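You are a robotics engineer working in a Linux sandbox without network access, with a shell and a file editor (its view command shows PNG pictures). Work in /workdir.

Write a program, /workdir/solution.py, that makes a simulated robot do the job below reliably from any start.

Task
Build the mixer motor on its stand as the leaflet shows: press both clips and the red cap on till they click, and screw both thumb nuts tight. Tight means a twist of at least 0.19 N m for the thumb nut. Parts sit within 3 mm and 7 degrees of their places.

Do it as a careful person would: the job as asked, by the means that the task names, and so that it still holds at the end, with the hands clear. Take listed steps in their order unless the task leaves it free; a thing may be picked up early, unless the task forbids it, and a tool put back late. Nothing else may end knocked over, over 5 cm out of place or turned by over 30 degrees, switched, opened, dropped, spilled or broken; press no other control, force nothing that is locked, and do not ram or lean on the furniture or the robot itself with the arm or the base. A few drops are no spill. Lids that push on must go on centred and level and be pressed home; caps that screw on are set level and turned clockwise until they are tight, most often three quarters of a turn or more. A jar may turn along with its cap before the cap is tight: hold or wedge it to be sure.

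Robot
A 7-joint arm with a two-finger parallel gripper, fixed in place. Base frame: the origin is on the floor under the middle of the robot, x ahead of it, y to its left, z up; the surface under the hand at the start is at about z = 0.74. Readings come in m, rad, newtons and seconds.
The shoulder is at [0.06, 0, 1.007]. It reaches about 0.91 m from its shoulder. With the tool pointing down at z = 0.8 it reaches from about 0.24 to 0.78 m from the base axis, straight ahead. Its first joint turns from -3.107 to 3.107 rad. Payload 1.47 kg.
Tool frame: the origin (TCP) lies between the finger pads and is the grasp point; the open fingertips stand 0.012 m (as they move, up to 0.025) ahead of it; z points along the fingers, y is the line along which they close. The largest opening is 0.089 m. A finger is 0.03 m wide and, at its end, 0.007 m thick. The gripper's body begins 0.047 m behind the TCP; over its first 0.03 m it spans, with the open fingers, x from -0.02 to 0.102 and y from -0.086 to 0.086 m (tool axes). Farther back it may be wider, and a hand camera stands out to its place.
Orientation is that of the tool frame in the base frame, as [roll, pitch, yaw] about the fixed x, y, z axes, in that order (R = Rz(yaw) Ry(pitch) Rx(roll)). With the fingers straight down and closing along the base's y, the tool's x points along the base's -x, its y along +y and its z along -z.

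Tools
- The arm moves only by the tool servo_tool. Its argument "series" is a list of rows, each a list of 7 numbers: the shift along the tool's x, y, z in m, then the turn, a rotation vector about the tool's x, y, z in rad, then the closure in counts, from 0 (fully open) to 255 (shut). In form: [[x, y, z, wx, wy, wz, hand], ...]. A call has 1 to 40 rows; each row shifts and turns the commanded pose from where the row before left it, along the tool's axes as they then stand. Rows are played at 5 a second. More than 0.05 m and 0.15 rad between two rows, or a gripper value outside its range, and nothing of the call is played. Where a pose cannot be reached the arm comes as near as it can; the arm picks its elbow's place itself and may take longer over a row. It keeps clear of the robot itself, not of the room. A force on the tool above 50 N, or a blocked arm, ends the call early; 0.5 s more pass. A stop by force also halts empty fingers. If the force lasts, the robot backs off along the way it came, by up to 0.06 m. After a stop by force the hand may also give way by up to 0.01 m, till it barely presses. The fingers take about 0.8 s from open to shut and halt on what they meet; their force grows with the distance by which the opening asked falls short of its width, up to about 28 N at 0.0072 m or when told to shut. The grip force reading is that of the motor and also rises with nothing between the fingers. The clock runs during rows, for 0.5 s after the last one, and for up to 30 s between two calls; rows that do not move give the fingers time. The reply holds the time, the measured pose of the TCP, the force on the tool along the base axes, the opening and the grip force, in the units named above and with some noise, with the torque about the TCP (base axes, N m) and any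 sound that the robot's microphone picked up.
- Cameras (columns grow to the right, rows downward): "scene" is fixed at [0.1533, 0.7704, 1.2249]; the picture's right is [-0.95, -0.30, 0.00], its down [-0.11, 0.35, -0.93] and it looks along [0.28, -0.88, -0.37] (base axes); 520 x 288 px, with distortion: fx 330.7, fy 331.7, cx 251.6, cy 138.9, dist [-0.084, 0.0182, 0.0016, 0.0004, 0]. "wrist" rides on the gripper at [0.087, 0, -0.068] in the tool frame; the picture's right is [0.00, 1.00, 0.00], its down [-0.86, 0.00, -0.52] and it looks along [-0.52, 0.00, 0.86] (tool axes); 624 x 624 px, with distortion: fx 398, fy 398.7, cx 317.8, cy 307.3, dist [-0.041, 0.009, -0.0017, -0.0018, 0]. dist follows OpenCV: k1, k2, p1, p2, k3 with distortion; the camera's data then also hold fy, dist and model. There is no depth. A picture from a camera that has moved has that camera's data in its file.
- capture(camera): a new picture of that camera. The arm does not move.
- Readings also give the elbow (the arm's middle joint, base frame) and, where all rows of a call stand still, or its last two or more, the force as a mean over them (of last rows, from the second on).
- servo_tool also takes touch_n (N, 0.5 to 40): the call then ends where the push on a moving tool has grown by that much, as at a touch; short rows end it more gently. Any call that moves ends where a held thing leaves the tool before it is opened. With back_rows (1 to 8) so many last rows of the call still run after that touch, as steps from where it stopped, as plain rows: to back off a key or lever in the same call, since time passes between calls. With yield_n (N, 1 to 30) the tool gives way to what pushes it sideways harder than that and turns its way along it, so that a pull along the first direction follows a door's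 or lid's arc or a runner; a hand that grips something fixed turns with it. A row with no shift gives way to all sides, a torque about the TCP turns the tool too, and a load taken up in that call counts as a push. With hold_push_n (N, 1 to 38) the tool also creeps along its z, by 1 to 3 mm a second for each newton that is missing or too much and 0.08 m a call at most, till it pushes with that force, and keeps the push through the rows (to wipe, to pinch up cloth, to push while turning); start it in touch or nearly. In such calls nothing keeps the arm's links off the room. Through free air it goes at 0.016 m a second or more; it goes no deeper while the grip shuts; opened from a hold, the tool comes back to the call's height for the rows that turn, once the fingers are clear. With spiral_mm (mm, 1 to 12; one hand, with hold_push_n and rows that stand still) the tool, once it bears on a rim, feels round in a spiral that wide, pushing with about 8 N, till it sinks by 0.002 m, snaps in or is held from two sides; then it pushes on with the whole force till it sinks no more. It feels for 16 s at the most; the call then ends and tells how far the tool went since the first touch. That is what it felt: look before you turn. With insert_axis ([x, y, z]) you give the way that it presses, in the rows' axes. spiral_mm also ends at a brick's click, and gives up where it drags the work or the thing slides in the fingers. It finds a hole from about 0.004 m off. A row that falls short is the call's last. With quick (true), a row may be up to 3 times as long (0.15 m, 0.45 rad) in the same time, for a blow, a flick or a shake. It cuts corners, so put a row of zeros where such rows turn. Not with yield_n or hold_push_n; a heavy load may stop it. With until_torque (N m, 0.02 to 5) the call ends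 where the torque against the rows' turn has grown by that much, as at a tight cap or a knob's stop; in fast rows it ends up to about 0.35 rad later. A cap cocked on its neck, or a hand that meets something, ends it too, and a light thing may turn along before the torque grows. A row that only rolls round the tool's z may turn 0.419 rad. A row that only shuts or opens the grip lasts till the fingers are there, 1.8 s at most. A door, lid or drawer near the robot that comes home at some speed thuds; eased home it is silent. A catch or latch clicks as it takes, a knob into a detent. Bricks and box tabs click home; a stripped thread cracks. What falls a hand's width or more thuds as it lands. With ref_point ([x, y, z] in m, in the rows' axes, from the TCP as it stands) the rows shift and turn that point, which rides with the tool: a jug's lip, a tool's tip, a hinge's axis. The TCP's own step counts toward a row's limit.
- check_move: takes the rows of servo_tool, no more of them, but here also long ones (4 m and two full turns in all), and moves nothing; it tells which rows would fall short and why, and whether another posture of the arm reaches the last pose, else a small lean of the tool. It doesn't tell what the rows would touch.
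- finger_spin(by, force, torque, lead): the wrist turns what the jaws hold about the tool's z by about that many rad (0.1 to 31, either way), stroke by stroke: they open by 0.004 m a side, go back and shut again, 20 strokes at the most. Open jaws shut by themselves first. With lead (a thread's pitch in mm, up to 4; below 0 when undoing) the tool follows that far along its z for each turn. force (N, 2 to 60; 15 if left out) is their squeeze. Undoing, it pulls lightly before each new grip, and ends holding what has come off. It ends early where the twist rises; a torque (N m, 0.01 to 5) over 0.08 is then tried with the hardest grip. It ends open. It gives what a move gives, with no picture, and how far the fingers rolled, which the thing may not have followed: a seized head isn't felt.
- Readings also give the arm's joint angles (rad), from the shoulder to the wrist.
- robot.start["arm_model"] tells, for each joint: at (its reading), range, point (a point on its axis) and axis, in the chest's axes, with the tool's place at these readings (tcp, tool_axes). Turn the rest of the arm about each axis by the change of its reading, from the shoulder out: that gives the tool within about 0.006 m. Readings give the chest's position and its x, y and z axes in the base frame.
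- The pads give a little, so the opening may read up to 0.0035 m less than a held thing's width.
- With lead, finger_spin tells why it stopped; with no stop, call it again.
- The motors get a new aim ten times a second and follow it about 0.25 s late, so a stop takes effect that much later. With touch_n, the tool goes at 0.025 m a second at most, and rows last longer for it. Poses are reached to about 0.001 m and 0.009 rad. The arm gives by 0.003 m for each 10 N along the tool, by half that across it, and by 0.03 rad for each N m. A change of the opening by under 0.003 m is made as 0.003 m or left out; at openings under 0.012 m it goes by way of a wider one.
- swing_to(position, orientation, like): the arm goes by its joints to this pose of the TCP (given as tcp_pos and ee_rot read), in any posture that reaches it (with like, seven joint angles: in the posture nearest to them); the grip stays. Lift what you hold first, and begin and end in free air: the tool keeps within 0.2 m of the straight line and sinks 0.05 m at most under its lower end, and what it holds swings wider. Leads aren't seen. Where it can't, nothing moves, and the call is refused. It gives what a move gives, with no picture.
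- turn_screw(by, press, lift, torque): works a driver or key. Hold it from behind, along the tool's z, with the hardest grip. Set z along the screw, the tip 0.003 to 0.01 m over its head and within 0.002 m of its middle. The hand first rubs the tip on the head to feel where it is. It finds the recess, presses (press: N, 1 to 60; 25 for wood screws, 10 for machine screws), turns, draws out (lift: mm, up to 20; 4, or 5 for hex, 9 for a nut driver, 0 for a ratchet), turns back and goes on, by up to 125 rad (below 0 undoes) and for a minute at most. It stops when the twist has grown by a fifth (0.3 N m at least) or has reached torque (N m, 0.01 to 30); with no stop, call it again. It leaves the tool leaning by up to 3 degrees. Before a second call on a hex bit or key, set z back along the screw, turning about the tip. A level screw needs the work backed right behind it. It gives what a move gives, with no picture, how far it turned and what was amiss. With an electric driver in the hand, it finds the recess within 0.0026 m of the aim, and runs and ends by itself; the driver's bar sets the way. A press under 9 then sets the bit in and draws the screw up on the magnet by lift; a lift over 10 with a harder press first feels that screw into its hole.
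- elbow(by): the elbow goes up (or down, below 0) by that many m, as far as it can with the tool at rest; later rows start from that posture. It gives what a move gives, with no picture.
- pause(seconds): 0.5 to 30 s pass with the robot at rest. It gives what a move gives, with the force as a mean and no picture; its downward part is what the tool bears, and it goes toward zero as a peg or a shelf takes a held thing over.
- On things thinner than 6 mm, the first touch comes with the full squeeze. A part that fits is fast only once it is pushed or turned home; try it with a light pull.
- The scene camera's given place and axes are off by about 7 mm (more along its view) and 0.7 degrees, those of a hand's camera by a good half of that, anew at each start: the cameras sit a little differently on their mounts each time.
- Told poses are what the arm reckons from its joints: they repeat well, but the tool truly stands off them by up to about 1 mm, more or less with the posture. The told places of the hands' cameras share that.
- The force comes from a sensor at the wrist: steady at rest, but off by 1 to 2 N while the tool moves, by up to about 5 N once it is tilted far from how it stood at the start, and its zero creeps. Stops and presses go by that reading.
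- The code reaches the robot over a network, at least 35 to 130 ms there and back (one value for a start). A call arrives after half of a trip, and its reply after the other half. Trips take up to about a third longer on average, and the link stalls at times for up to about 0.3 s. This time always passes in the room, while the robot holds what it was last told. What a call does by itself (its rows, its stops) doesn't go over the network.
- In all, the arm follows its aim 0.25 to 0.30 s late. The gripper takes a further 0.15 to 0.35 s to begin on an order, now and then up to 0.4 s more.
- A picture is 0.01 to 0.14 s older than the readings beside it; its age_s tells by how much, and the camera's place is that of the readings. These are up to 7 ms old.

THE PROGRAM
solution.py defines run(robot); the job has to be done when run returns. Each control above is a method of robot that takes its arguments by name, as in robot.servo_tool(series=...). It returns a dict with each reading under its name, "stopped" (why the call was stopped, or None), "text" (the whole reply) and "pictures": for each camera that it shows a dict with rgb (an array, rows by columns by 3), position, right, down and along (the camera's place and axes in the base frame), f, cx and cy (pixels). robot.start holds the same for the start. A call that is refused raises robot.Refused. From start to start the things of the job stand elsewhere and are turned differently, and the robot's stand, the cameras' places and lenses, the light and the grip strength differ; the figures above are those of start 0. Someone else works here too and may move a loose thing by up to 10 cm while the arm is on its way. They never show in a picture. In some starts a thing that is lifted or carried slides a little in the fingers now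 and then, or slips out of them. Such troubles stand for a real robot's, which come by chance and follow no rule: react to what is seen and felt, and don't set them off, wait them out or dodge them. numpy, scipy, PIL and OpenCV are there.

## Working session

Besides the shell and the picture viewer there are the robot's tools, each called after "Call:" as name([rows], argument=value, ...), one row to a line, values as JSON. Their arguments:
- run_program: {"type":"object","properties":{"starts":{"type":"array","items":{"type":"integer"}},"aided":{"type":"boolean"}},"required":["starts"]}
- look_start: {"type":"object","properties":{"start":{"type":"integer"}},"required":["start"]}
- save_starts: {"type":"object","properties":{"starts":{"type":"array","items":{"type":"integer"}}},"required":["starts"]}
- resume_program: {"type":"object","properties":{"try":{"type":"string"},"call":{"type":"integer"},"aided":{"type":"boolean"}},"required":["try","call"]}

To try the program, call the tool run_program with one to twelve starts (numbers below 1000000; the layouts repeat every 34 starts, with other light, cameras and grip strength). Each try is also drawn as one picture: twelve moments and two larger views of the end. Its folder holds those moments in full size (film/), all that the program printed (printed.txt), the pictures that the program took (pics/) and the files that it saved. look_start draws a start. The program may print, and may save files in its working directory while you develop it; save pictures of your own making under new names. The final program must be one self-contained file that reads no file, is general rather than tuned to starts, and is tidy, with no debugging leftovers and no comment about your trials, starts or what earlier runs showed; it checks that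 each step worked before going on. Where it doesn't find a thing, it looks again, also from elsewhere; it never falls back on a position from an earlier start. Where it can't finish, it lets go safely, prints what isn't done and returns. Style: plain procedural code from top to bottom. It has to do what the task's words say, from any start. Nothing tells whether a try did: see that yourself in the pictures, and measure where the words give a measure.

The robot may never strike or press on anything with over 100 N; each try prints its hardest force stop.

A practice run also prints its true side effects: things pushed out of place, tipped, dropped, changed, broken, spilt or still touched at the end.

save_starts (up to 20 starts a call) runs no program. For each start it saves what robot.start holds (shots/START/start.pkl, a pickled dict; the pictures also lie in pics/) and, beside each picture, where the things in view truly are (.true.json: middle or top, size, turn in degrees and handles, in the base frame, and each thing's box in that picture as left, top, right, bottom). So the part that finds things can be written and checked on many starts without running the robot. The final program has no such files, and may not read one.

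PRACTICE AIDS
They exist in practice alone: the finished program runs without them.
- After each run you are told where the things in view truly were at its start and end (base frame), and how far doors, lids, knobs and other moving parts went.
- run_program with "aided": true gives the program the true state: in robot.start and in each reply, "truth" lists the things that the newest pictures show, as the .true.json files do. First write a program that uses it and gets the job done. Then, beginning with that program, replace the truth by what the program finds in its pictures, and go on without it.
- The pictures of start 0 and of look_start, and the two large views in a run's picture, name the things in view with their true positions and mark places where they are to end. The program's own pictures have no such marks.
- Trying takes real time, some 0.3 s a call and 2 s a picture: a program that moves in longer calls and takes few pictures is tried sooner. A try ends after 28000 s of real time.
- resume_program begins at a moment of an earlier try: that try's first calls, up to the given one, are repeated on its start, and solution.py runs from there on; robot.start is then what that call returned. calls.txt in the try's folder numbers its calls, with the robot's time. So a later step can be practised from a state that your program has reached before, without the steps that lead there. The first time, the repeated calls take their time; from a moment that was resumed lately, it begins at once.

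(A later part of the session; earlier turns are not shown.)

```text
                                                                                                                                                                                                                                                                                                                                                                                                                                                                                                                                                                                                                                                                                                                                                                                                                                                                                                                                                                                                                                                                                                                                                                                                                                                                                                                                                                                                                                                                                                                                                                                                                                                                                                                                                                                                                                                                                                                                                                                                                                                                                                                                                                                                                                                                                                                                                                                                                           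                                                                                                                                                                       .

start 162: the program ran to its end; ended at 1197 s after 629 calls; force stops 0; side effects: none; picture: runs/030_start162/film.png
truly, at the start (base frame, m): motor bearing middle [0.366, 0.537, 0.749], turned -87.0 degrees; motor bearing middle [0.419, 0.18, 0.744], turned -138.0 degrees; mixer armature middle [0.489, 0.262, 0.816], turned -40.0 degrees; air baffle middle [0.58, 0.032, 0.755], turned -43.0 degrees; wound stator middle [0.647, 0.155, 0.767], turned 33.0 degrees; insulating collar middle [0.708, 0.091, 0.749], turned 45.0 degrees; brush plate middle [0.72, -0.059, 0.746], turned -82.0 degrees; motor brush middle [0.234, 0.337, 0.748], turned -134.0 degrees; copper choke middle [0.253, 0.303, 0.745], turned 136.0 degrees; motor brush middle [0.226, 0.411, 0.757], turned -72.0 degrees; copper choke middle [0.274, 0.346, 0.758], turned -68.0 degrees; bearing bridge middle [0.807, 0.045, 0.757], turned 143.0 degrees; brush clip middle [0.142, 0.377, 0.746], turned 14.0 degrees; thumb nut middle [0.536, 0.364, 0.754], turned -113.0 degrees; brush clip middle [0.468, 0.076, 0.746], turned -128.0 degrees; thumb nut middle [0.334, 0.484, 0.763], turned -132.0 degrees
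truly, at the end (base frame, m): brush plate middle [0.552, 0.233, 0.852], turned -45.0 degrees; bearing bridge middle [0.551, 0.233, 0.867], turned 135.0 degrees; brush clip middle [0.567, 0.248, 0.863], turned -45.0 degrees; thumb nut middle [0.525, 0.26, 0.892], turned -24.0 degrees; brush clip middle [0.537, 0.218, 0.863], turned -45.0 degrees; thumb nut middle [0.578, 0.206, 0.892], turned -152.0 degrees; bearing cap middle [0.551, 0.233, 0.885], turned -142.0 degrees; motor leaflet middle [0.691, 0.367, 0.873], turned -44.0 degrees; motor parts board middle [0.353, 0.382, 0.753], turned -45.0 degrees
                                                                                                                                                                                                                                                                                                                                                                                                                                                                                                                                                                                                                                                                                                                                                                                                                                                                                                                                                                                                                                                                                                                                                                                                                                                                                                                                                                                                                                                                                                                                                                                                                                                                                                                                                                                                                                                        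                                                                                                                                                                                                                                                                                                                                                                                                                                                                                                                                                                                                                                                                                                                                          .

start 163: the program ran to its end; ended at 1003 s after 524 calls; force stops 0; side effects: none; picture: runs/030_start163/film.png
truly, at the start (base frame, m): motor bearing middle [0.587, 0.121, 0.744], turned 18.0 degrees; motor bearing middle [0.342, 0.419, 0.753], turned -118.0 degrees; mixer armature middle [0.503, 0.424, 0.81], turned -138.0 degrees; air baffle middle [0.462, 0.194, 0.755], turned -120.0 degrees; wound stator middle [0.603, 0.231, 0.767], turned 137.0 degrees; insulating collar middle [0.659, 0.009, 0.749], turned 163.0 degrees; brush plate middle [0.782, 0.133, 0.746], turned -50.0 degrees; motor brush middle [0.411, 0.343, 0.748], turned 144.0 degrees; copper choke middle [0.221, 0.482, 0.758], turned -122.0 degrees; motor brush middle [0.336, 0.708, 0.748], turned -130.0 degrees; copper choke middle [0.354, 0.648, 0.749], turned -27.0 degrees; bearing bridge middle [0.86, 0.225, 0.757], turned 99.0 degrees; brush clip middle [0.242, 0.556, 0.755], turned -174.0 degrees; thumb nut middle [0.267, 0.51, 0.763], turned 73.0 degrees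; brush clip middle [0.411, 0.623, 0.746], turned 180.0 degrees; thumb nut middle [0.284, 0.569, 0.763], turned -134.0 degrees
truly, at the end (base frame, m): mixer armature middle [0.516, 0.34, 0.817], turned -108.0 degrees; air baffle middle [0.517, 0.34, 0.777], turned 135.0 degrees; wound stator middle [0.517, 0.339, 0.81], turned 135.0 degrees; insulating collar middle [0.517, 0.339, 0.837], turned 135.0 degrees; brush plate middle [0.516, 0.339, 0.852], turned -45.0 degrees; motor brush middle [0.53, 0.354, 0.859], turned -45.0 degrees; bearing bridge middle [0.516, 0.339, 0.867], turned 135.0 degrees; brush clip middle [0.531, 0.354, 0.863], turned -45.0 degrees; thumb nut middle [0.489, 0.366, 0.892], turned 51.0 degrees; brush clip middle [0.501, 0.324, 0.863], turned 135.0 degrees; thumb nut middle [0.543, 0.313, 0.892], turned -154.0 degrees; bearing cap middle [0.516, 0.339, 0.885], turned -73.0 degrees; motor leaflet middle [0.662, 0.467, 0.873], turned -44.0 degrees; motor parts board middle [0.318, 0.488, 0.753], turned -45.0 degrees
                                                                                                                                                                                                                                                                                                                                                                                                                                                                                                                                                                                                                                                                                                                                                                                                                                                                                                                                                                                                                                                                                                                                                                                                                                                                                                                                                                                    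                                                                                                                                                                                                                                                                                                                                                                                                                                                                                                                                                                                                                                                                                                                                                                                                                                                                                                                                                                                                                                                                                                                                                                                                              .

start 165: the program ran to its end; ended at 1140 s after 588 calls; force stops 0; side effects: none; picture: runs/030_start165/film.png
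truly, at the start (base frame, m): motor bearing middle [0.173, 0.447, 0.744], turned 165.0 degrees; motor bearing middle [0.408, 0.165, 0.744], turned -17.0 degrees; mixer armature middle [0.27, 0.457, 0.819], turned 151.0 degrees; air baffle middle [0.581, -0.009, 0.755], turned -167.0 degrees; wound stator middle [0.616, 0.133, 0.767], turned -137.0 degrees; insulating collar middle [0.67, 0.053, 0.749], turned 135.0 degrees; brush plate middle [0.465, 0.097, 0.746], turned 160.0 degrees; motor brush middle [0.508, 0.484, 0.748], turned -5.0 degrees; copper choke middle [0.229, 0.247, 0.749], turned 46.0 degrees; motor brush middle [0.345, 0.125, 0.748], turned 8.0 degrees; bearing bridge middle [0.816, -0.029, 0.757], turned 139.0 degrees; brush clip middle [0.419, 0.369, 0.755], turned -174.0 degrees; thumb nut middle [0.598, 0.238, 0.758], turned -118.0 degrees; brush clip middle [0.129, 0.39, 0.746], turned 83.0 degrees; thumb nut middle [0.168, 0.354, 0.763], turned -78.0 degrees; bearing cap middle [0.366, 0.281, 0.756], turned 118.0 degrees
truly, at the end (base frame, m): air baffle middle [0.516, 0.198, 0.777], turned 135.0 degrees; wound stator middle [0.517, 0.198, 0.81], turned 135.0 degrees; insulating collar middle [0.516, 0.198, 0.837], turned 135.0 degrees; brush plate middle [0.516, 0.198, 0.852], turned 135.0 degrees; motor brush middle [0.531, 0.213, 0.859], turned -45.0 degrees; motor brush middle [0.501, 0.184, 0.859], turned -45.0 degrees; bearing bridge middle [0.516, 0.198, 0.867], turned 135.0 degrees; brush clip middle [0.501, 0.184, 0.863], turned 134.0 degrees; thumb nut middle [0.489, 0.225, 0.892], turned -144.0 degrees; brush clip middle [0.531, 0.213, 0.863], turned 134.0 degrees; thumb nut middle [0.543, 0.171, 0.892], turned -100.0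 degrees; bearing cap middle [0.516, 0.198, 0.885], turned 119.0 degrees; motor leaflet middle [0.678, 0.314, 0.873], turned -45.0 degrees; motor parts board middle [0.318, 0.346, 0.753], turned -45.0 degrees
                                                                                                                                                                                                                                                                                                                                                                                                                                                                                                                                                                                                                                                                                                                                                                                                                                                                                                                                                                                                                                                                                                                                                                                                                                                                                                                                                                                                                                                                                                                                                                                                                                                                                                                                                                                                                                                                                                                                                                                                                                                                                                                                                                                                                                                                               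                                                                                                                                                                                                                                                                                                                   .

start 166: the program ran to its end; ended at 1151 s after 612 calls; force stops 0; side effects: none; picture: runs/030_start166/film.png
truly, at the start (base frame, m): motor bearing middle [0.601, 0.259, 0.748], turned -61.0 degrees; motor bearing middle [0.301, 0.322, 0.753], turned 115.0 degrees; mixer armature middle [0.462, 0.316, 0.81], turned 20.0 degrees; air baffle middle [0.522, 0.076, 0.755], turned 11.0 degrees; wound stator middle [0.625, 0.121, 0.767], turned -46.0 degrees; insulating collar middle [0.656, -0.061, 0.749], turned 87.0 degrees; brush plate middle [0.746, 0.011, 0.746], turned -30.0 degrees; motor brush middle [0.36, 0.577, 0.748], turned 130.0 degrees; copper choke middle [0.366, 0.305, 0.745], turned 42.0 degrees; motor brush middle [0.299, 0.508, 0.757], turned -55.0 degrees; copper choke middle [0.243, 0.514, 0.758], turned 124.0 degrees; bearing bridge middle [0.869, 0.096, 0.757], turned -105.0 degrees; brush clip middle [0.19, 0.469, 0.755], turned -110.0 degrees; thumb nut middle [0.23, 0.394, 0.763], turned 155.0 degrees; brush clip middle [0.127, 0.411, 0.746], turned -94.0 degrees; thumb nut middle [0.328, 0.45, 0.763], turned -21.0 degrees
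truly, at the end (base frame, m): air baffle middle [0.516, 0.268, 0.777], turned -45.0 degrees; wound stator middle [0.516, 0.269, 0.81], turned -45.0 degrees; insulating collar middle [0.517, 0.269, 0.837], turned 135.0 degrees; brush plate middle [0.517, 0.269, 0.852], turned -45.0 degrees; motor brush middle [0.531, 0.283, 0.859], turned 136.0 degrees; motor brush middle [0.502, 0.254, 0.859], turned -46.0 degrees; bearing bridge middle [0.516, 0.268, 0.867], turned -45.0 degrees; brush clip middle [0.502, 0.254, 0.863], turned -46.0 degrees; thumb nut middle [0.543, 0.242, 0.892], turned 138.0 degrees; brush clip middle [0.532, 0.284, 0.863], turned 135.0 degrees; thumb nut middle [0.489, 0.296, 0.892], turned -44.0 degrees; bearing cap middle [0.516, 0.268, 0.885], turned 180.0 degrees; motor leaflet middle [0.664, 0.388, 0.873], turned -45.0 degrees; motor parts board middle [0.293, 0.428, 0.753], turned -47.0 degrees
                                                                                                                                                                                                                                                                                                                                                                                                                                                                                                                                                                                                                                                                                                                                                                                                                                                                                                                                                                                                                                                                                                                                                                                                                                                                                                                                                                                                                                                                                                                    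                                                                                                                                                                                                                                                                                                                                                                                                                                                                                                                                                                                                                                                                                                                                                                                                                                                                                                                                                                                                                                                                              .
```

```bash
cd /workdir; W=800 python sm.py 030
```

```text
030_start156 [] |0 beari@21(c19 L50>50) |6 choke@171 yield@195:0.6 T |9 brush@248 yield@269:0.75  resync@272:[ 0.35 -0.07 -2.3  |10 clip@275 pressT13 |11 clip@311 pressT16 |12 bridg@348 yield@369:35.06 |14 cap@404 cap@410 pressT10 |15 nut@442>rest nut@463 yield@484:-1.0  spin19z184 spin16z182 spin2z181 ?[490] servo_tool {'stopped in row 11': 'the torque grew by the amount  tw.25T |16 nut@496 yield@514:-0.82 spin18z185 spin16z182 spin4z182 ?[519] servo_tool {'stopped in row 6': 'the torque grew by the amount a tw.25T END 17 996s 

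030_start157 [] |0 nut@23>rest(c13 L12>53) beari@42(c19 L50>50) ?[56] REFUSED swing_to it found no way there; nothing moved |2 baffl@102 !the air baffle is no longer where it was. baffl@116 yield@136:-2.12 resync@142:[-0.05 -1.77 -0.73 |3 stato@143 yield@163:91.14 yield@169:-1.0  |4 colla@176 hold[0.4, 0.51, 0.95, -0.01, -1.19, -0.9, 5.01] yield@196:57.59 yield@202:1.17  |5 plate@207 hold[0.25, 0.68, 0.6, -0.0 ... |12 bridg@452 yield@472:1.84  |14 cap@501 yield@522:-0.02 pressT11 resync@532:[-1.06 -0.07 -1.5  |15 nut@535>rest nut@554 yield@574:0.54  spin17z186 spin16z183 spin5z183 ?[579] servo_tool {'stopped in row 3': 'the torque grew by the amount a tw.25T |16 nut@586 yield@608:-0.32 spin18z185 spin16z183 spin4z182 ?[613] servo_tool {'stopped in row 7': 'the torque grew by the amount a tw.25T END 17 1170s 

030_start158 ?[20] REFUSED swing_to it found no way there; nothing moved [] |0 beari@35(c18 L20>20) |4 colla@144 !the collar is no longer where it was. colla@158 yield@180:0.6 T |5 plate@186 yield@208:2.24  |8 brush@268 yield@289:0.17  resync@292:[ 0.49 -0.35 -2.3  |10 clip@320 pressF26 pressT16 |11 clip@383 pressF26 pressT15 |12 bridg@446(c18 L55>55) yield@470:1.53  |14 cap@500 pressF26 pressT11 |15 nut@563 yield@581:-0.92 spin19z185 spin16z183 spin3z183 ?[586] servo_tool {'stopped in row 3': 'the torque grew by the amount a tw.25T |16 nut@593>rest(c13 L35>55) nut@612>rest nut@633 yield@654:-0.74 spin17z185 spin16z183 spin4z183 ?[659] servo_tool {'stopped in row 6': 'the torque grew by the amount a tw.25T END 17 1212s 

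030_start160 [] |0 beari@37>rest beari@58(c18 L50>50) |1 armat@87 insp@112:0.36/0.37 T[1.0, -0.0, -0.5] |3 stato@136 yield@157:-1.7  |4 colla@164 yield@184:1.0 T |5 plate@190 yield@211:2.19  resync@214:[-0.92 -0.49 -4.1  insp@217:0.45/0.59 T[1.0, -0.0, -0.5] |10 clip@317 pressT15 |11 clip@354 pressT14 |14 cap@442 pressT10 |15 nut@477>rest nut@498 yield@516:-0.61 spin18z185 spin16z183 spin4z183 ?[521] servo_tool {'stopped in row 3': 'the torque grew by the amount a tw.25T |16 nut@527 yield@547:-0.7  spin19z187 spin16z186 spin2z185 ?[553] servo_tool {'stopped in row 11': 'the torque grew by the amount  tw.25T END 17 1055s 

030_start161 [] |0 nut@21>rest clip@42>rest beari@62>rest beari@84>rest beari@104(c19 L50>50) ?[119] REFUSED swing_to it found no way there; nothing moved |3 stato@191 yield@211:-2.16 |4 colla@216 yield@237:0.75  resync@242:[ 1.4 0.36 -1.07]  |5 plate@243 insp@270:0.57/0.66 T[-1.2, 0.3, -0.1] |9 brush@343 brush@349 brush@356 brush@363>rest(c13 L55>35) brush@385 yield@408:-0.38 insp@414:0.78/0.78 T[0.2, 1.0, 0. ... ) !a pose is out of reach. nut@595>rest nut@614 yield@634:-0.05 spin19z185 spin16z184 spin3z182 ?[639] servo_tool {'stopped in row 4': 'the torque grew by the amount a tw.25T |16 nut@645>rest ?[657] REFUSED swing_to it found no way there; nothing moved nut@665 yield@684:-0.45 spin19z184 spin16z183 spin2z182 ?[690] servo_tool {'stopped in row 12': 'the torque grew by the amount  tw.25T END 17 1257s 

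030_start162 [] |0 beari@23(c20 L0>0) |3 stato@97 yield@120:-1.15 |5 plate@152 yield@175:2.41  resync@178:[ 0.07 -0.92 -4.7  |6 choke@182 insp@206:0.51/0.62 T[-0.4, -0.6, 0.9] |7 choke@206>rest choke@224(c16 L60>30) ?[236] REFUSED swing_to it found no way there; nothing moved |8 brush@251>rest !the brush is no longer where it was. brush@265>rest(c20 L60>30) brush@284 |10 clip@335 pressT15 |11 clip@373 pressT16 ... 7 pressT11 |15 nut@520>rest(c15 L45>45) ?[536] REFUSED swing_to it found no way there; nothing moved nut@545>rest nut@563 yield@583:0.84  spin19z186 spin16z184 spin4z184 ?[588] servo_tool {'stopped in row 3': 'the torque grew by the amount a tw.25T |16 nut@594 yield@613:-0.09 spin20z186 spin16z184 spin2z184 ?[619] servo_tool {'stopped in row 11': 'the torque grew by the amount  tw.25T END 17 1197s 

030_start163 [] |0 beari@21(c19 L50>50) |9 brush@254>rest brush@274 |10 clip@300 pressT14 |11 clip@338 pressT12 |14 cap@426 pressT10 |15 nut@461 yield@480:0.48  spin20z184 spin16z182 spin2z182 ?[485] servo_tool {'stopped in row 3': 'the torque grew by the amount a tw.25T |16 nut@491 yield@509:-0.31 spin17z185 spin16z184 spin4z184 ?[514] servo_tool {'stopped in row 8': 'the torque grew by the amount a tw.25T END 17 1003s 

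030_start165 [] |0 nut@21>rest beari@43(c19 L50>50) ?[56] REFUSED swing_to it found no way there; nothing moved hold[0.36, 0.55, -2.73, -0.1, 0.11, -4.25, 0.07] |4 colla@149 yield@168:1.21  resync@171:[ 0.14 -0.14 -3.9  |5 plate@175 yield@195:2.55  |9 brush@275>rest brush@296 |10 clip@322 pressT12 |11 clip@360 pressT16 |14 cap@445 yield@464:0.54  pressT11 |15 nut@478>rest(c16 L60>30) nut@499>rest nut@522 yield@543:-0.51 spin17z184 spin16z182 spin5z181 ?[548] servo_tool {'stopped in row 3': 'the torque grew by the amount a tw.25T |16 nut@554 yield@573:0.42  spin18z185 spin16z183 spin4z182 ?[578] servo_tool {'stopped in row 16': 'the torque grew by the amount  tw.25T END 17 1140s 

030_start166 [] |0 choke@21>rest beari@39>rest beari@61(c19 L50>50) ?[76] REFUSED swing_to it found no way there; nothing moved ?[78] REFUSED swing_to it found no way there; nothing moved |2 baffl@121 !the air baffle is no longer where it was. baffl@135 |6 choke@231>rest(c22 L45>45) ?[244] REFUSED swing_to it found no way there; nothing moved choke@252 |10 clip@355 pressT16 |11 clip@393>rest(c16 L30>60) clip@412>rest(c16 L30>60) clip@433 pressT14 |14 cap@516 pressT13 |15 nut@549 yield@568:-0.03 spin20z185 spin16z182 spin2z183 ?[573] servo_tool {'stopped in row 3': 'the torque grew by the amount a tw.25T |16 nut@579 yield@597:0.35  spin17z185 spin16z183 spin4z181 ?[602] servo_tool {'stopped in row 7': 'the torque grew by the amount a tw.25T END 17 1151s 

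030_start174 [] |0 beari@21(c16 L20>20) |1 armat@52 insp@77:0.4/0.39 T[-0.1, -1.3, -0.4] |6 choke@178 yield@198:2.54  resync@201:[-0.28 -0.85 -4.7  |8 brush@230 insp@256:0.77/0.86 T[-0.1, 0.8, 0.4] |10 clip@281 pressT13 resync@313:[ 0.03 -0.53 -1.7  |11 clip@316 pressT15 |12 bridg@354 !the bridge has slipped. !the bridge was not found. END 12 845s 

030_start182 [] |0 brush@21>rest beari@43(c20 L0>0) |9 brush@265>rest(c18 L50>40) ?[278] REFUSED swing_to it found no way there; nothing moved hold[0.39, 0.61, 0.84, -0.14, 0.52, 5.35, -0.04] brush@286 !the brush is no longer where it was. brush@298>rest(c17 L55>35) brush@318 insp@346:0.68/0.71 T[-0.8, -0.1, 1.1, 180.0] |10 clip@346>rest(c18 L50>40) clip@366 !the clip is no longer where it was. clip@379 pressT16 |11 clip@418 hold[0.36, 0.49, -0.67, 0.31, 0.31, 2.93, -0.03] pressT14 |14 cap@508 cap@514 pressT10 |15 nut@548 yield@568:-0.62 spin18z186 spin16z184 spin4z184 ?[573] servo_tool {'stopped in row 4': 'the torque grew by the amount a tw.25T |16 nut@580 yield@598:-0.52 spin18z185 spin16z183 spin3z182 ?[603] servo_tool {'stopped in row 7': 'the torque grew by the amount a tw.25T END 17 1136s 

030_start184 ['collar'] |0 beari@28(c19 L50>50) ?[41] REFUSED swing_to it found no way there; nothing moved ?[44] REFUSED swing_to it found no way there; nothing moved ?[49] REFUSED swing_to it found no way there; nothing moved |1 armat@63 insp@89:0.36/0.4 T[0.7, 0.9, 0.1] |6 choke@201(c18 L55>35) |10 clip@303 pressT16 |11 clip@341 pressT15 |14 cap@428 yield@447:-1.21 pressT-0 |15 nut@454 !the thumb nut is no longer where it was. resync@468:[ 1.85 -0.04 -0.28 nut@475>rest nut@499 yield@516:-0.83 spin17z185 spin16z183 spin5z183 ?[521] servo_tool {'stopped in row 3': 'the torque grew by the amount a tw.25T |16 nut@527 yield@545:-0.58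 spin18z185 spin16z183 spin4z183 ?[550] servo_tool {'stopped in row 7': 'the torque grew by the amount a tw.25T END 17 1096s 
```

```bash
cd /workdir && grep -n -A28 "checkpoint 12" runs/030_start174/printed.txt | cut -c1-220; sed -n '358,378p' runs/030_start174/log.txt | cut -c1-230; cat see.py | head -30
```

```text
154:== checkpoint 12 at call 354
155-[354 474s] PLAN bridge 9.45 w 34 lean 35 35 lift 0.0 seat
156-[359 484s] refit 0.7 [0.83 0.  ] [296.4  171.06  16.59] 0.0 T[-0.7,-0.1,-0.1]
157-[361 485s] refit 0.75 [0.74 0.02] [296.56 170.92  17.07] 0.0 T[-0.9,0.,-0.6]
158-[364 489s] grip 34.0 34 23.6 [ 0.8 -1.9  0.6] [-0.13 -0.13 -0.08]
159-[365 491s] carry [298.69 163.8    0.  ] [(322, [-6.0, -4.0, 320.0])] [115. -20. 260.]
160-   [366] servo_tool {'heard': 'thud', 'stopped in row 4': 'the held thing left the tool; the commanded pose is now the measured one'}
161-Trying again: the bridge has slipped.
162-[376 506s] find bridge [0.   0.   0.   0.   0.06] []
163-[391 524s] find bridge [0.23 0.   0.   0.   0.  ] []
164-[417 555s] find bridge [0.19 0.   0.   0.   0.  ] []
165-[450 608s] find bridge [0.16 0.   0.   0.   0.  ] []
166-Trying again: the bridge was not found.
167-[467 635s] find bridge [0.23 0.   0.   0.   0.  ] []
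168-[493 669s] find bridge [0.19 0.   0.   0.   0.  ] []
169-[525 717s] find bridge [0.16 0.   0.   0.   0.  ] []
170-Trying again: the bridge was not found.
171-[543 745s] find bridge [0.23 0.   0.   0.   0.  ] []
172-[569 780s] find bridge [0.18 0.   0.   0.   0.  ] []
173-[602 832s] find bridge [0. 0. 0. 0. 0.] []
174-Trying again: the bridge was not found.
175-[609 845s] END 12
176-                                                                                                                                                                                                                        
[358] servo_tool 2  t=484.0 rt=786 p=[0.8417, 0.1047, 0.8279] F=[0.8, -1.4, 0.5] M=[0.13, 0.13, 0.12] w=0.046 g=0.0 q=[-0.007, 1.223, 0.035, 0.677, 0.595, 1.011, -1.34] {'mean force': [0.94, -1.62, 0.43]}
[359] capture
[360] servo_tool 2  t=485.3 rt=789 p=[0.8435, 0.1739, 0.8162] F=[0.7, -1.6, 0.4] M=[0.16, 0.11, 0.12] w=0.0456 g=0.0 q=[0.093, 1.311, 0.037, 0.562, 0.564, 0.981, -1.234] 
[361] capture
[362] servo_tool 1  t=486.4 rt=791 p=[0.8435, 0.1738, 0.8163] F=[0.8, -1.6, 0.2] M=[0.18, 0.11, 0.13] w=0.0456 g=0.1 q=[0.091, 1.309, 0.037, 0.565, 0.564, 0.979, -1.236] 
[363] servo_tool 1 {'touch_n': 3.0} t=488.2 rt=792 p=[0.8439, 0.1739, 0.7898] F=[1.0, -1.5, 0.4] M=[0.13, 0.14, 0.13] w=0.046 g=0.0 q=[0.091, 1.374, 0.047, 0.52, 0.56, 0.962, -1.244] 
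[364] servo_tool 1  t=489.4 rt=793 p=[0.8439, 0.1738, 0.7896] F=[0.8, -1.9, 0.6] M=[0.17, 0.12, 0.14] w=0.034 g=23.6 q=[0.091, 1.374, 0.047, 0.522, 0.56, 0.962, -1.246] {'mean force': [0.79, -1.73, 0.57]}
[365] servo_tool 3  t=490.7 rt=795 p=[0.8442, 0.1738, 0.8288] F=[0.6, -1.7, -0.2] M=[0.16, 0.1, 0.12] w=0.034 g=24.4 q=[0.089, 1.304, 0.042, 0.541, 0.548, 1.005, -1.215] 
[366] servo_tool 4  t=493.0 rt=798 p=[0.8106, 0.1665, 0.996] F=[0.9, -1.4, 0.2] M=[0.16, 0.13, 0.13] w=0.0 g=12.9 q=[0.072, 0.904, 0.035, 0.796, 0.524, 1.133, -1.141] {'heard': 'thud', 'stopped in row 4': 'the held thing left the 
[367] pause  {'seconds': 1} t=494.6 rt=798 p=[0.8107, 0.1665, 0.996] F=[0.9, -1.5, 0.3] M=[0.15, 0.12, 0.13] w=0.0 g=12.6 q=[0.072, 0.904, 0.035, 0.794, 0.524, 1.134, -1.14] {'mean force': [0.81, -1.53, 0.31]}
[368] servo_tool 1  t=495.4 rt=799 p=[0.8107, 0.1665, 0.996] F=[0.7, -1.7, 0.2] M=[0.18, 0.09, 0.12] w=0.0 g=13.2 q=[0.072, 0.904, 0.035, 0.794, 0.524, 1.134, -1.14] {'mean force': [0.82, -1.54, 0.31]}
[369] servo_tool 1  t=497.2 rt=800 p=[0.8107, 0.1666, 0.996] F=[0.8, -1.5, 0.3] M=[0.15, 0.12, 0.13] w=0.0888 g=0.0 q=[0.072, 0.904, 0.035, 0.794, 0.524, 1.134, -1.14] {'mean force': [0.8, -1.53, 0.3]}
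[370] swing_to   t=498.6 rt=801 p=[0.7935, 0.1533, 0.9] F=[0.7, -1.0, -0.1] M=[0.14, 0.11, 0.09] w=0.0888 g=0.1 q=[0.15, 0.784, 0.016, 1.239, 0.286, 0.745, -0.668] 
[371] capture
[372] servo_tool 2  t=499.9 rt=803 p=[0.793, 0.1534, 0.9798] F=[0.7, -0.9, -0.6] M=[0.12, 0.07, 0.08] w=0.0888 g=0.1 q=[0.152, 0.733, 0.003, 1.098, 0.253, 0.939, -0.611] 
[373] swing_to   t=502.4 rt=804 p=[0.7956, 0.1741, 0.9806] F=[0.2, 0.0, -1.1] M=[-0.03, -0.02, 0.0] w=0.0888 g=0.1 q=[0.312, 0.866, 0.009, 0.85, -0.346, 1.131, 0.897] 
[374] servo_tool 1  t=504.0 rt=805 p=[0.7954, 0.1743, 0.9421] F=[0.1, -0.1, -1.0] M=[-0.01, -0.04, 0.0] w=0.0888 g=0.1 q=[0.311, 0.86, 0.002, 0.965, -0.356, 1.026, 0.932] 
[375] servo_tool 2  t=505.8 rt=806 p=[0.7955, 0.1746, 0.9405] F=[0.2, -0.2, -1.1] M=[-0.01, -0.03, 0.0] w=0.0888 g=0.0 q=[0.311, 0.862, 0.002, 0.969, -0.356, 1.023, 0.932] {'mean force': [0.23, -0.24, -1.02]}
[376] capture
[377] servo_tool 2  t=509.4 rt=812 p=[0.7945, 0.1746, 0.9981] F=[0.2, -0.2, -1.8] M=[-0.02, -0.03, 0.01] w=0.0888 g=0.0 q=[0.318, 0.88, 0.005, 0.775, -0.33, 1.194, 0.873] 
[378] servo_tool 2  t=510.4 rt=812 p=[0.7949, 0.1747, 0.9999] F=[0.2, -0.2, -0.7] M=[0.01, -0.02, 0.01] w=0.0888 g=0.0 q=[0.318, 0.88, 0.003, 0.77, -0.332, 1.196, 0.874] {'mean force': [0.26, -0.1, -0.84]}
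"""see.py run call[:what[:half]] ...  -> tmp/see.png ; what = kind name prefix (last fitted/held), 'stand', or 'raw'"""
from lib import *; from tools import *; from measure import overlay; import dev,sys,glob
def get(run,n):
    d=pickle.load(open(f'/workdir/runs/{run}/v/{n}.pkl','rb')); j=d.pop('job'); job=dev.restore(j); v=dev.fat(d); return job,v
def calls(run): return sorted(int(f.split('/')[-1][:-4]) for f in glob.glob(f'/workdir/runs/{run}/v/*.pkl'))
if __name__=='__main__':
    ims=[]; run=sys.argv[1]; size=400
    for a in sys.argv[2:]:
        if '_start' in a: run=a; continue
        a=a.split(':'); job,v=get(run,int(a[0])); what=a[1] if len(a)>1 else 'raw'
        if what=='raw': ims.append(cv2.resize(v.rgb,(size,size),interpolation=cv2.INTER_AREA)); continue
        plain=what.endswith('-'); what=what.rstrip('-')
        if what=='stand': m,T,c,r=STAND,np.eye(4),70*Z,90; w=[STAND]
        else:
            P=[p for p in job.parts if what in p.kind.name and p.pose is not None]
            pose=lambda p: v.tool@job.in_hand if p is job.held else p.pose
            p=min(P,key=lambda p: np.linalg.norm(middle_of(p.kind,pose(p))-apply(v.tool,(0,0,40)))); m,T=p.kind.model,pose(p); c,r=middle_of(p.kind,T),p.kind.radius; w=[p]
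        half=float(a[2]) if len(a)>2 else r*1.25
        v2=aimed(job,v,c,1.3*r+8,w); h=half*398/np.linalg.norm(c-v.pose[:3,3])
        if plain:
            k=size/(2*h); o=project(v,c)-h; ims.append(cv2.warpAffine(v.rgb,np.array([[k,0,-k*o[0]],[0,k,-k*o[1]]]),(size,size),flags=cv2.INTER_CUBIC))
        else: ims.append(overlay(v2,[(m,T)],project(v,c),h,size))
    montage(ims,min(len(ims),3),'/workdir/tmp/see.png')
```

```bash
cd /workdir && cat src/45_find.py src/50_look.py
```

```text
# ---------------------------------------------------------------- finding the parts in pictures

# Hues as the logarithms of red and of blue over green, counted from the hue of the mat.
HUES = {"ground": [(-0.02, -0.02), (0.01, 0.01), (0.1, -0.08), (0.2, -0.12), (0.29, -0.15), (0.33, -0.24)],
        "light": [(0.12, 0.09), (0.13, 0.02), (0.1, 0.18), (0.2, 0.08)],
        "brown": [(0.32, 0.02), (0.42, -0.04), (0.52, -0.13)],
        "copper": [(0.55, -0.3), (0.7, -0.55), (0.8, -0.8)],
        "brass": [(0.14, -0.3), (0.15, -0.55), (0.35, -0.6), (0.5, -1.0)],
        "red": [(0.75, 0.02), (1.0, -0.05)],
        "blue": [(-0.02, 0.33), (-0.2, 0.3), (-0.25, 0.55)],
        "dark": []}
COLOURS = list(HUES)
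SURE, LIKELY = 0.54, 0.42


def mat_colour(views):
    x, y = np.meshgrid(np.arange(-100, 420, 10), np.arange(-190, 80, 10))
    P = np.c_[x.ravel(), y.ravel(), 0 * x.ravel()]
    return np.median(np.vstack([sample(v.rgb, project(v, P)[unblocked(v, P)]) for v in views]), 0)


def colour_map(job, view):
    """The number of each pixel's colour."""
    if view.colours is None:
        level = np.log((cv2.GaussianBlur(view.rgb.astype(np.float32), (0, 0), 0.9) + 10) / (job.mat + 10).astype(np.float32))
        red, blue = level[..., 0] - level[..., 1], level[..., 2] - level[..., 1]
        line = np.arange(-128, 128) / 100
        table = np.argmin([np.min([np.hypot(line[:, None] - u, line - v) for u, v in hues], 0)
                           for hues in HUES.values() if hues], 0).astype(np.uint8)
        view.colours = table[tuple((hue * 100 + 128.5).clip(0, 255).astype(np.uint8) for hue in (red, blue))]
        grey = view.colours == COLOURS.index("light")
        shade = cv2.morphologyEx(np.ascontiguousarray(level[..., 1]), cv2.MORPH_CLOSE, np.ones((91, 91)))
        black = (view.colours == COLOURS.index("ground")) & (level[..., 1] < np.minimum(shade - 0.4, -0.9)) & (red < 0.2)
        view.colours[black | grey & (level[..., 1] < -0.15)] = COLOURS.index("dark")
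    return view.colours


def coloured(numbers, names):
    return np.isin(np.arange(len(COLOURS)), [COLOURS.index(name) for name in names])[numbers]


def hull_of(solid):
    """Points whose hull encloses a solid."""
    kind, (a, b, c, d, z0, z1) = solid
    if kind == "box":
        along = [np.linspace(low, high, int((high - low) / 40) + 2) for low, high in ((a, b), (c, d), (z0, z1))]
        return np.array(list(itertools.product(*along)))
    return np.array([(a + c * np.cos(t), b + c * np.sin(t), z) for t in np.arange(16) * np.pi / 8 for z in (z0, z1)])


def known_things(job, view, without):
    """All that is known to stand in the view, apart from the flat ground, as solids with their poses."""
    stand = [LABEL] + ([] if any(q is STAND for q in without) else STAND.solids[1:])
    return (view.hand + [(stand, np.eye(4)), (BOARD.solids[1:], job.board), (LEAFLET, job.leaflet)]
            + [(p.kind.model.solids, view.tool @ job.in_hand if p is job.held else p.pose)
               for p in job.parts if p.pose is not None and not any(p is q for q in without)])


def aimed(job, view, centre, radius, without=()):
    """A copy of the view whose blockers are the known solids near its line of sight to a ball."""
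    eye, near = view.pose[:3, 3], []
    share = np.linspace(0.1, 1.6, 61)
    along, room = eye + share[:, None] * (centre - eye), radius * share + 0.013 * np.linalg.norm(centre - eye)
    for solids, T in known_things(job, view, without):
        near.append(([s for s in solids if np.any(distance_to([s], apply(inverse(T), along)) < room)], T))
    colour_map(job, view)
    return Record(**{**vars(view), "blockers": [pair for pair in near if pair[0]]})


def best_views(job, views, centre, radius, without=(), most=3):
    """The nearest views that show a ball well."""
    ball = centre + 0.6 * radius * np.vstack([np.eye(3), -np.eye(3)[:2], np.zeros((2, 3))])
    shown = [aimed(job, v, centre, 1.3 * radius + 8, without) for v in views if in_picture(v, project(v, centre), 12)]
    worth = [unblocked(v, ball).mean() ** 2 / np.linalg.norm(v.pose[:3, 3] - centre) * (unblocked(v, ball).mean() > 0.4) for v in shown]
    return [shown[i] for i in np.argsort(worth)[::-1][:most] if worth[i] > 0]


def overlap(kind, T, views):
    """How well the part's outline covers the pixels of its colours there: from 0 to 1."""
    centre, back, both, either, telling = middle_of(kind, T), inverse(T), 0, 20, 0
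    u, v = np.meshgrid(*[np.linspace(-1, 1, 35)] * 2)
    disc = np.dstack([u, v])[np.hypot(u, v) <= 1] * (kind.radius + 3)
    for view in views:
        eye = view.pose[:3, 3]
        P = centre + disc @ turn_onto(Z, centre - eye)[:, :2].T
        P = P[unblocked(view, P)]
        inside = hidden(kind.model.solids, apply(back, P + unit(P - eye) * kind.radius), apply(back, eye))
        ground = eye + (P - eye) * (eye[2] / np.maximum(eye[2] - P[:, 2:], 1))
        plain = np.all((ground[:, :2] > MAT_LOW + 3) & (ground[:, :2] < MAT_HIGH - 3), 1) & unblocked(view, ground)
        at = np.rint(project(view, P)).astype(int)
        numbers = view.colours[at[:, 1], at[:, 0]]
        painted = coloured(numbers, kind.colours) | inside & coloured(numbers, kind.stray)
        counted = plain | inside & (kind.colours[0] not in ("dark", "light", "blue"))
        both += np.sum(painted & inside & counted)
        either += np.sum((painted | inside) & counted) + 0.2 * np.sum(inside & ~counted)
        telling += np.sum(coloured(numbers, kind.colours[:1]) & inside)
    return both / either * np.clip(telling / (0.06 * either), 0.4 * (kind is CHOKE), 1)


def likely_spots(job, kind, views, without=()):
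    """Places where the views agree on a patch of the part's telling colour, the clearest first."""
    names, radius, heights = kind.spot
    cell = 2.0 if radius < 15 else 4.0
    x, y = np.meshgrid(*(np.arange(low - 20, high + 20, cell) for low, high in zip(MAT_LOW, MAT_HIGH)))
    level = job.floor[(x - MAP_LOW[0]).astype(int), (y - MAP_LOW[1]).astype(int)]
    line = np.arange(-round(1.7 * radius / cell), round(1.7 * radius / cell) + 1) * cell
    r = np.hypot(line[:, None], line)
    inner, outer = ((part / part.sum()).astype(np.float32) for part in (r <= radius, (r > 1.25 * radius) & (r <= line[-1])))
    paints = []
    for view in views:
        paint = np.dstack([coloured(colour_map(job, view), names.split()), np.ones(view.rgb.shape[:2])]).astype(np.float32)
        for solids, T in known_things(job, view, without):
            for solid in solids if solids is not LEAFLET or kind.top < 100 else ():
                corners = np.maximum(apply(T, hull_of(solid)), (-np.inf, -np.inf, 0))
                corners = corners[(corners - view.pose[:3, 3]) @ view.pose[:3, 2] > 10]
                if len(corners):
                    cv2.fillConvexPoly(paint, cv2.convexHull(np.rint(project(view, corners)).astype(np.int32)), (0, 0))
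        paints.append(paint)
    found = []
    for height in heights:
        places = np.dstack([x, y, np.where(level < 13, level, 0) + height]).astype(np.float32)
        total = np.zeros(x.shape + (2,), np.float32)
        for view, paint in zip(views, paints):
            pixels = project(view, places)
            total += sample(paint, pixels) * in_picture(view, pixels)[..., None]
        within, round_it = cv2.filter2D(total, -1, inner), cv2.filter2D(total, -1, outer)
        glow = within[..., 0] / (within[..., 1] + 0.5) - round_it[..., 0] / (round_it[..., 1] + 0.2)
        glow[(level > places[..., 2]) | (np.abs(x) > MAT_HIGH[0] + 5) | (y < MAT_LOW[1] - 5)] = 0
        peaks = (glow == cv2.dilate(glow, (r <= radius + 4).astype(np.uint8))) & (glow > 0.06)
        found += zip(glow[peaks], places[peaks].astype(float))
    spots = []
    for _, place in sorted(found, key=lambda pair: -pair[0]):
        if all(np.linalg.norm((place - other)[:2]) > radius for other in spots):
            spots.append(place)
    return spots


def laid(job, kind, R, place):
    """The part turned by R, with its anchor over a place, lowered onto the fixtures."""
    T = frame(place - R @ kind.anchor, R)
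    return shifted(T, -height_over(job.floor, apply(T, kind.skin)) * Z)


def lying_turns(kind, tilts):
    """The different ways in which a part may be turned, as it lies flat or is tilted from that."""
    step = np.clip(170 / kind.radius, 4, 15)
    kept, marks = kind.turns.setdefault(tilts, []), np.zeros((0, 3, 3))
    if kept:
        return kept
    for tilt, up in itertools.product(tilts, kind.rests[:1 if any(tilts) and kind.radius > 25 else None]):
        for side, yaw in itertools.product(range(0, 360, 15) if tilt else (0,), np.arange(0, 360, 15 if tilt else step)):
            R = rot(rot(Z, side) @ X, tilt) @ rot(Z, yaw) @ turn_onto(up, Z)
            alike = marks[:, :, 2] @ R[:, 2] if kind.round else (np.einsum("nij,ij->n", marks, R) - 1) / 2
            if not np.any(alike > np.cos(np.radians((1.2 * step + 3 if kind.round else 24) if tilt else 0.9 * step))):
                kept.append(R)
                marks = np.concatenate([marks, [R @ S[:3, :3] for S in kind.same]])
    return kept


def settled(job, kind, T, views):
    """Fits a part near the pose T, lying flat if it nearly does. Gives a score from 0 to 1, and the pose."""
    T, match = fit(kind.model, T, views, (3, 3, 2, 12, 12, 12), (4, 3, 3, 2, 2, 2), pivot=kind.middle)
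    results = [(np.sqrt(match * overlap(kind, T, views)) - 0.03, T)]
    for up, S in itertools.product(kind.rests, kind.same):
        up = S[:3, :3] @ up
        if kind.round:
            up = rot(Z, heading(T[2, :3])) @ np.array([np.hypot(up[0], up[1]), 0, up[2]])
        if between(T[:3, :3] @ up, Z) < 12:
            flat = laid(job, kind, turn_onto(T[:3, :3] @ up, Z) @ T[:3, :3], apply(T, kind.anchor))
            flat, match = fit(kind.model, flat, views, (2, 2, 0.5, 0, 0, 8), (3, 2, 2), pivot=kind.middle)
            hollow_shows = kind is CAP and flat[2, 2] < -0.9
            results.append((np.sqrt(match * overlap(kind, flat, views)) + 0.12 * hollow_shows, flat))
            break
    return max(results, key=lambda pair: pair[0])


def pose_near(job, kind, place, views, turns, radius):
    """The best of the given turns for a part near a place, as (score, pose)."""
    poses = [laid(job, kind, R, place) for R in turns]
    poses = [T for T in poses if apply(T, kind.skin)[:, 2].min() < 23]
    tried = sweep(kind.model, poses, views, radius, 1.0 if radius < 10 else 1.5, 1.2)[:12]
    tried = sorted(tried, key=lambda pair: -pair[0] - overlap(kind, pair[1], views))
    best = []
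    for _, T in tried:
        if len(best) < 3 and all(difference(kind, T, other)[1] > 20 for other in best):
            best.append(T)
    return max([settled(job, kind, T, views) for T in best] + [(0.0, None)], key=lambda pair: pair[0])


def find_fixture(model, near, views, spread):
    """Finds the board or the leaflet round its usual place by its outline."""
    shown = sorted(views, key=lambda view: -len(seen_edges(model, near, view)[0]))[:4]
    poses = [frame(near[:3, 3] + (x, y, 0), rot(Z, yaw) @ near[:3, :3]) for yaw in np.arange(-7.5, 8, 1.5)
             for x in range(-spread, spread + 1, 25) for y in (-25, 0, 25)]
    fits = [fit(model, T, shown, (5, 5, 0.5, 0, 0, 2)) for _, T in sweep(model, poses, shown, 18, 2, 1.5)[:4]]
    return max(fits, key=lambda pair: pair[1])[0]


def best_pose(job, part, place, views, radius):
    """The part's pose near a place: lying flat, or else leaning on something. Gives (score, pose)."""
    kind = part.kind
    shown = best_views(job, views, place, kind.radius, [part])
    if not shown:
        return 0.0, None
    turns, best = lying_turns(kind, (0,)), (0.0, None)
    for some in ([R for R in turns if R[2, 2] > 0.99], [R for R in turns if R[2, 2] <= 0.99]) if kind.radius > 25 else [turns]:
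        if best[0] < SURE + 0.05:
            best = max(best, pose_near(job, kind, place, shown, some, radius), key=lambda pair: pair[0])
    i, j = (place[:2] - MAP_LOW).astype(int)
    reach = int(kind.radius + 4)
    uneven = np.ptp(job.floor[i - reach:i + reach, j - reach:j + reach]) > 2
    if (best[0] > 0.25 or kind is ARMATURE) and best[0] < (0.8 if uneven else SURE):
        best = max(best, pose_near(job, kind, place, shown, lying_turns(kind, (22, 43)), radius), key=lambda pair: pair[0])
    return best


def stands_free(job, part, T):
    """Tells whether a part at T would be neither in nor under another known part."""
    others = [(p.kind, p.pose) for p in job.parts if p.pose is not None and p is not part and p is not job.held]
    mine = apply(T, part.kind.skin[::3])
    return all(np.linalg.norm(middle_of(part.kind, T) - middle_of(kind, other)) > 0.4 * min(kind.radius, part.kind.radius)
               and np.mean(hidden(kind.model.solids, apply(inverse(other), mine), apply(inverse(other), T[:3, 3] + 9999 * Z))) < 0.3
               for kind, other in others)


def find_parts(job, views, least):
    """Looks in the views for all parts whose place is not known. Gives the places that fell short of the least score."""
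    doubtful = []
    for kind in KINDS:
        missing = [part for part in job.parts if part.kind is kind and part.pose is None]
        found = []
        for place in likely_spots(job, kind, views)[:len(missing) + 4] if missing else ():
            found.append(best_pose(job, missing[0], place, views, 0.3 * kind.spot[1] + 5))
            if sum(score > SURE for score, _ in found) >= len(missing):
                break
        if missing: say(job, "find", kind.name, np.array([score for score, _ in found]), [middle_of(kind, T).round().tolist() for s, T in found if s > 0.4])  #dev
        for score, T in sorted(found, key=lambda pair: -pair[0])[:len(missing) + 1]:
            if missing and score > 0.25 and stands_free(job, missing[0], T):
                if score > least:
                    part = missing.pop(0)
                    part.pose, part.sure = T, 0.02
                    if kind is BRUSH and abs(T[2, 1]) > 0.7:
                        part.pose = T @ BRUSH_ON_END
                else:
                    doubtful.append(middle_of(kind, T))
    return doubtful


def forget_moved(job, views):
    """Forgets the place of each loose part that the views should show there, but don't."""
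    for part in job.parts:
        if part.pose is not None and not part.fitted and part is not job.held:
            shown = best_views(job, views, middle_of(part.kind, part.pose), part.kind.radius, [part])
            if shown and settled(job, part.kind, sweep(part.kind.model, [part.pose], shown, 2, 1)[0][1], shown)[0] < 0.3:
                say(job, "forget", part.kind.name)  #dev
                part.pose = None


# ---------------------------------------------------------------- looking at the bench

def place_view(job, view):
    """Sets the camera's pose on the bench, and where the hand hides the view."""
    view.pose = job.from_base @ view.told @ job.mount_error
    view.tool = job.from_base @ view.told @ inverse(job.mount)
    view.blockers = view.hand = [(fingers(view.opening - 0.6) + linkage(view.opening) + BODY[:1], view.tool)]
    return view


def look(job):
    view = make_view(job.robot.capture(camera="wrist")["pictures"]["wrist"])
    view.opening = job.opening
    job.mounts.append(inverse(job.tool) @ job.from_base @ view.told)
    if not job.calibrated:
        job.mount = frame(np.mean(job.mounts, 0)[:3, 3], Rotation.from_matrix(np.array(job.mounts)[:, :3, :3]).mean().as_matrix())
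    place_view(job, view)
    job.robot.keep(view)  #dev
    return view


def view_pose(job, target, distance, facing, lean):
    """The tool's pose that has the target in the middle of the picture.

    The camera stands off the tool toward the heading `facing`; lean swings the fingers that way.
    """
    R = rot(Z, facing + 180) @ rot(Y, lean) @ DOWN
    return frame(target - R @ (job.mount[:3, 3] + distance * job.mount[:3, 2]), R)


def look_from(job, poses):
    """Takes a picture from the first of these poses that is free and in reach. Gives it in a list, or none."""
    ground, points = obstacles(job, [job.held]), load_points(job)
    for T in poses:
        joints = posture(job, T)
        if joints is not None and arm_room(job, ground, joints) > 10 and height_over(ground(10), apply(T, points)) > 20:
            travel(job, T)
            return [look(job)]
    return []


def look_at(job, target, distance, turns=(0,), leans=(31,)):
    outward = heading(shoulder_way(job, target))
    return look_from(job, (view_pose(job, target, distance + farther, outward + turn, lean)
                           for farther, lean, turn in itertools.product((0, 40, 90), leans, turns)))


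def rebase(job, T, views):
    """Makes the pose T the origin of the bench axes."""
    back = inverse(T)
    job.from_base, job.aim, job.tool = back @ job.from_base, back @ job.aim, back @ job.tool
    for view in views:
        place_view(job, view)


def locate_stand(job):
    """Looks down on the bench from high up, ever farther to the sides, till the stand is found."""
    shoulder = shoulder_place(job) * (1, 1, 0)
    ahead = heading(job.tool[:3, 3] - shoulder)
    glide(job, shifted(job.aim, max(390 - job.aim[2, 3], 0) * Z))
    for height, aside in itertools.product((500, 440), (0, -40, 40, -80, 80)):
        T = view_pose(job, shoulder + 500 * rot(Z, ahead + aside) @ X, height, ahead + aside, 31)
        swing(job, T, posture(job, T))
        view = look(job)
        stand, match = find_stand(view, shoulder)
        if match > 0.45:
            rebase(job, stand, [view])
            return view
    give_up("the stand was not found")


def pad_edges(job, views):
    """Where the tip and the far edge of each open pad show: their middles on the hand, pixels and normals."""
    y, z = views[0].opening / 2 + 0.4, tip_ahead(views[0].opening)
    camera = Record(**{**vars(views[0]), "pose": job.mount @ job.mount_error})
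    tone, steps, found = np.mean([view.tone for view in views], (0, 3)), np.arange(-14, 14, 0.25), []
    for k, (a, b) in itertools.product(SIDES, [((10, y, z - 1.8), (-10, y, z - 1.8)), ((-14.9, y, z - 6), (-14.9, y, z - 30))]):
        P = np.linspace(a, b, 13) * (1, k, 1)
        pixels, normals = edge_pixels(camera, np.eye(4), P, k * unit(P[0] - P[1]))
        profile = sample(tone, pixels[:, None] + normals[:, None] * steps[:, None]).mean(0)
        found.append((P[6], pixels[6] + normals[6] * steps[2 + np.argmax(profile[4:] - profile[:-4])], normals[6]))
    return camera, *map(np.array, zip(*found))


def calibrate(job, views, with_pads):
    """Finds how the wrist camera truly sits, together with the stand's place, from views of the stand."""
    seen, marks = [], STAND.points[::12]
    for view in views:
        if in_picture(view, project(view, (0, 0, 20)), 60):
            T = sweep(STAND, [frame(R=rot(Z, yaw)) for yaw in (-2, 0, 2)], [view], 4 if with_pads else 12, 1.0)[0][1]
            T, match = fit(STAND, T, [view], (5, 5, 4, 1, 1, 2), (4, 3, 2, 2))
            if match > 0.4:
                seen.append((view, project(view, apply(T, marks))))
    if len(seen) < 3:
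        give_up("too few good views of the stand")
    camera, pads, pixels, normals = pad_edges(job, views)

    def misses(x):
        error, stand = nudged(np.eye(4), x[:6]), nudged(np.eye(4), np.r_[x[6:9], 0, 0, x[9]])
        camera.pose = job.mount @ error
        out = [x[:6] / (4, 4, 4, 0.5, 0.5, 0.5), [x[10]]]
        out += [((project(camera, pads) - pixels) * normals).sum(1) * with_pads] * 40
        for view, wanted in seen:
            view.pose = job.from_base @ view.told @ error
            out.append((project(view, apply(stand, marks * (1 + x[10] / 100))) - wanted).ravel())
        return np.concatenate(out)

    x = least_squares(misses, np.zeros(11), loss="soft_l1", f_scale=0.4).x
    job.mount_error, job.calibrated = nudged(np.eye(4), x[:6]), True
    rebase(job, nudged(np.eye(4), np.r_[x[6:9], 0, 0, x[9]]), views)


def stand_views(job):
    return [view for turns, lean in (((0,), 0), ((115, 95), 5), ((-115, -95), 5))
            for view in look_at(job, 50 * Z, 250, turns, (lean, 15))]


def bench_views(job):
    """Pictures from above that cover the mat."""
    spots = [(-290, -130), (-300, 100), (-60, 0), (280, 90), (280, -130), (0, -150)]
    return [view for x, y in spots for view in look_at(job, np.array([x, y, 0.0]), 300, (0,), (22, 10, 35, 0, 45))]


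def begin(robot):
    model = robot.start["arm_model"]
    chest = frame(np.array(robot.start["chest position"]) * 1000)
    arm = Record(chest=chest, at=np.array(model["at"]), limits=np.array(model["range"]),
                 points=np.array(model["point"]) * 1000, axes=unit(np.array(model["axis"])),
                 tool=frame(np.array(model["tcp"]) * 1000,
                            Rotation.from_matrix(np.array(model["tool_axes"]).T).as_matrix()))
    job = Record(robot=robot, arm=arm, from_base=frame(-MAT_HEIGHT * Z), closure=0, held=None, parts=[], lost_at=[], keep_clear=[],
                 clicked=False, board=BOARD_NEAR, leaflet=LEAFLET_NEAR, mount_error=np.eye(4), calibrated=False)
    note(job, robot.start)
    job.aim = job.tool
    job.mount = inverse(job.tool) @ job.from_base @ make_view(robot.start["pictures"]["wrist"]).told
    job.mounts = [job.mount]
    job.floor = fixture_map(job)
    return job


def views_round(job, place, distance):
    """Two pictures of a place from different sides."""
    return [view for turns in ((25, 0, 60), (-70, -40, 100)) for view in look_at(job, place, distance, turns, (15, 25, 0, 40))]


def all_found(job):
    return all(part.pose is not None for part in job.parts)


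def find_all(job, views, least):
    """Finds the parts that the views show clearly, then takes a closer look at what is in doubt."""
    doubtful = find_parts(job, views, SURE)
    if doubtful:
        for place in doubtful[:6]:
            views += views_round(job, place, 190)
        find_parts(job, views, least)


def find_fixtures(job, views):
    job.board = find_fixture(BOARD, job.board, views, 25)
    job.leaflet = find_fixture(LEAFLET_FOOT, job.leaflet, views, 75)
    job.floor = fixture_map(job)


def search(job, kind):
    """Looks for lost parts: where one was lost, then all over the bench, then closer and from other sides."""
    set_fingers(job, 90)
    near = [view for place in job.lost_at for view in views_round(job, place, 260)]
    job.lost_at = []
    if near:
        forget_moved(job, near)
        find_all(job, near, SURE)
    if all_found(job) and not any(p.kind is kind and p.doubts > 1 for p in loose_parts(job)) or not near and not missing(job, kind):
        return
    views = bench_views(job)
    find_fixtures(job, views)
    forget_moved(job, views)
    find_all(job, views, SURE - 0.06)
    for turns, spots in (((70, 40, 0), itertools.product((-340, -170, 0, 170, 340), (-130, 30))),
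                         ((-70, -40, 0), [(-320, 200), (-230, 220), (-250, -50), (-80, 30), (80, 30), (250, -50), (270, 220), (350, 200)])):
        if missing(job, kind):
            views += [view for x, y in spots for view in look_at(job, np.array([x, y, 0.0]), 230, turns, (15, 30, 0, 45))]
            find_all(job, views, LIKELY)


def missing(job, kind):
    """Tells whether no loose part of a kind has a known place."""
    return not any(p.kind is kind and not p.fitted and p.pose is not None for p in job.parts)


def survey(job):
    """Finds the stand, the board, the leaflet and the parts. Tells that it got through."""
    views = [locate_stand(job)] + stand_views(job)
    bench = bench_views(job)
    views += bench
    for with_pads in (False, True):
        calibrate(job, views, with_pads)
    job.mat = mat_colour(bench)
    find_fixtures(job, views)
    job.parts = [Record(kind=kind, pose=None, fitted=False, doubts=0, moves=0, sure=0.0, failed=[])
                 for kind in KINDS for _ in range(kind.count)]
    find_all(job, views, SURE - 0.06)
    return True
```

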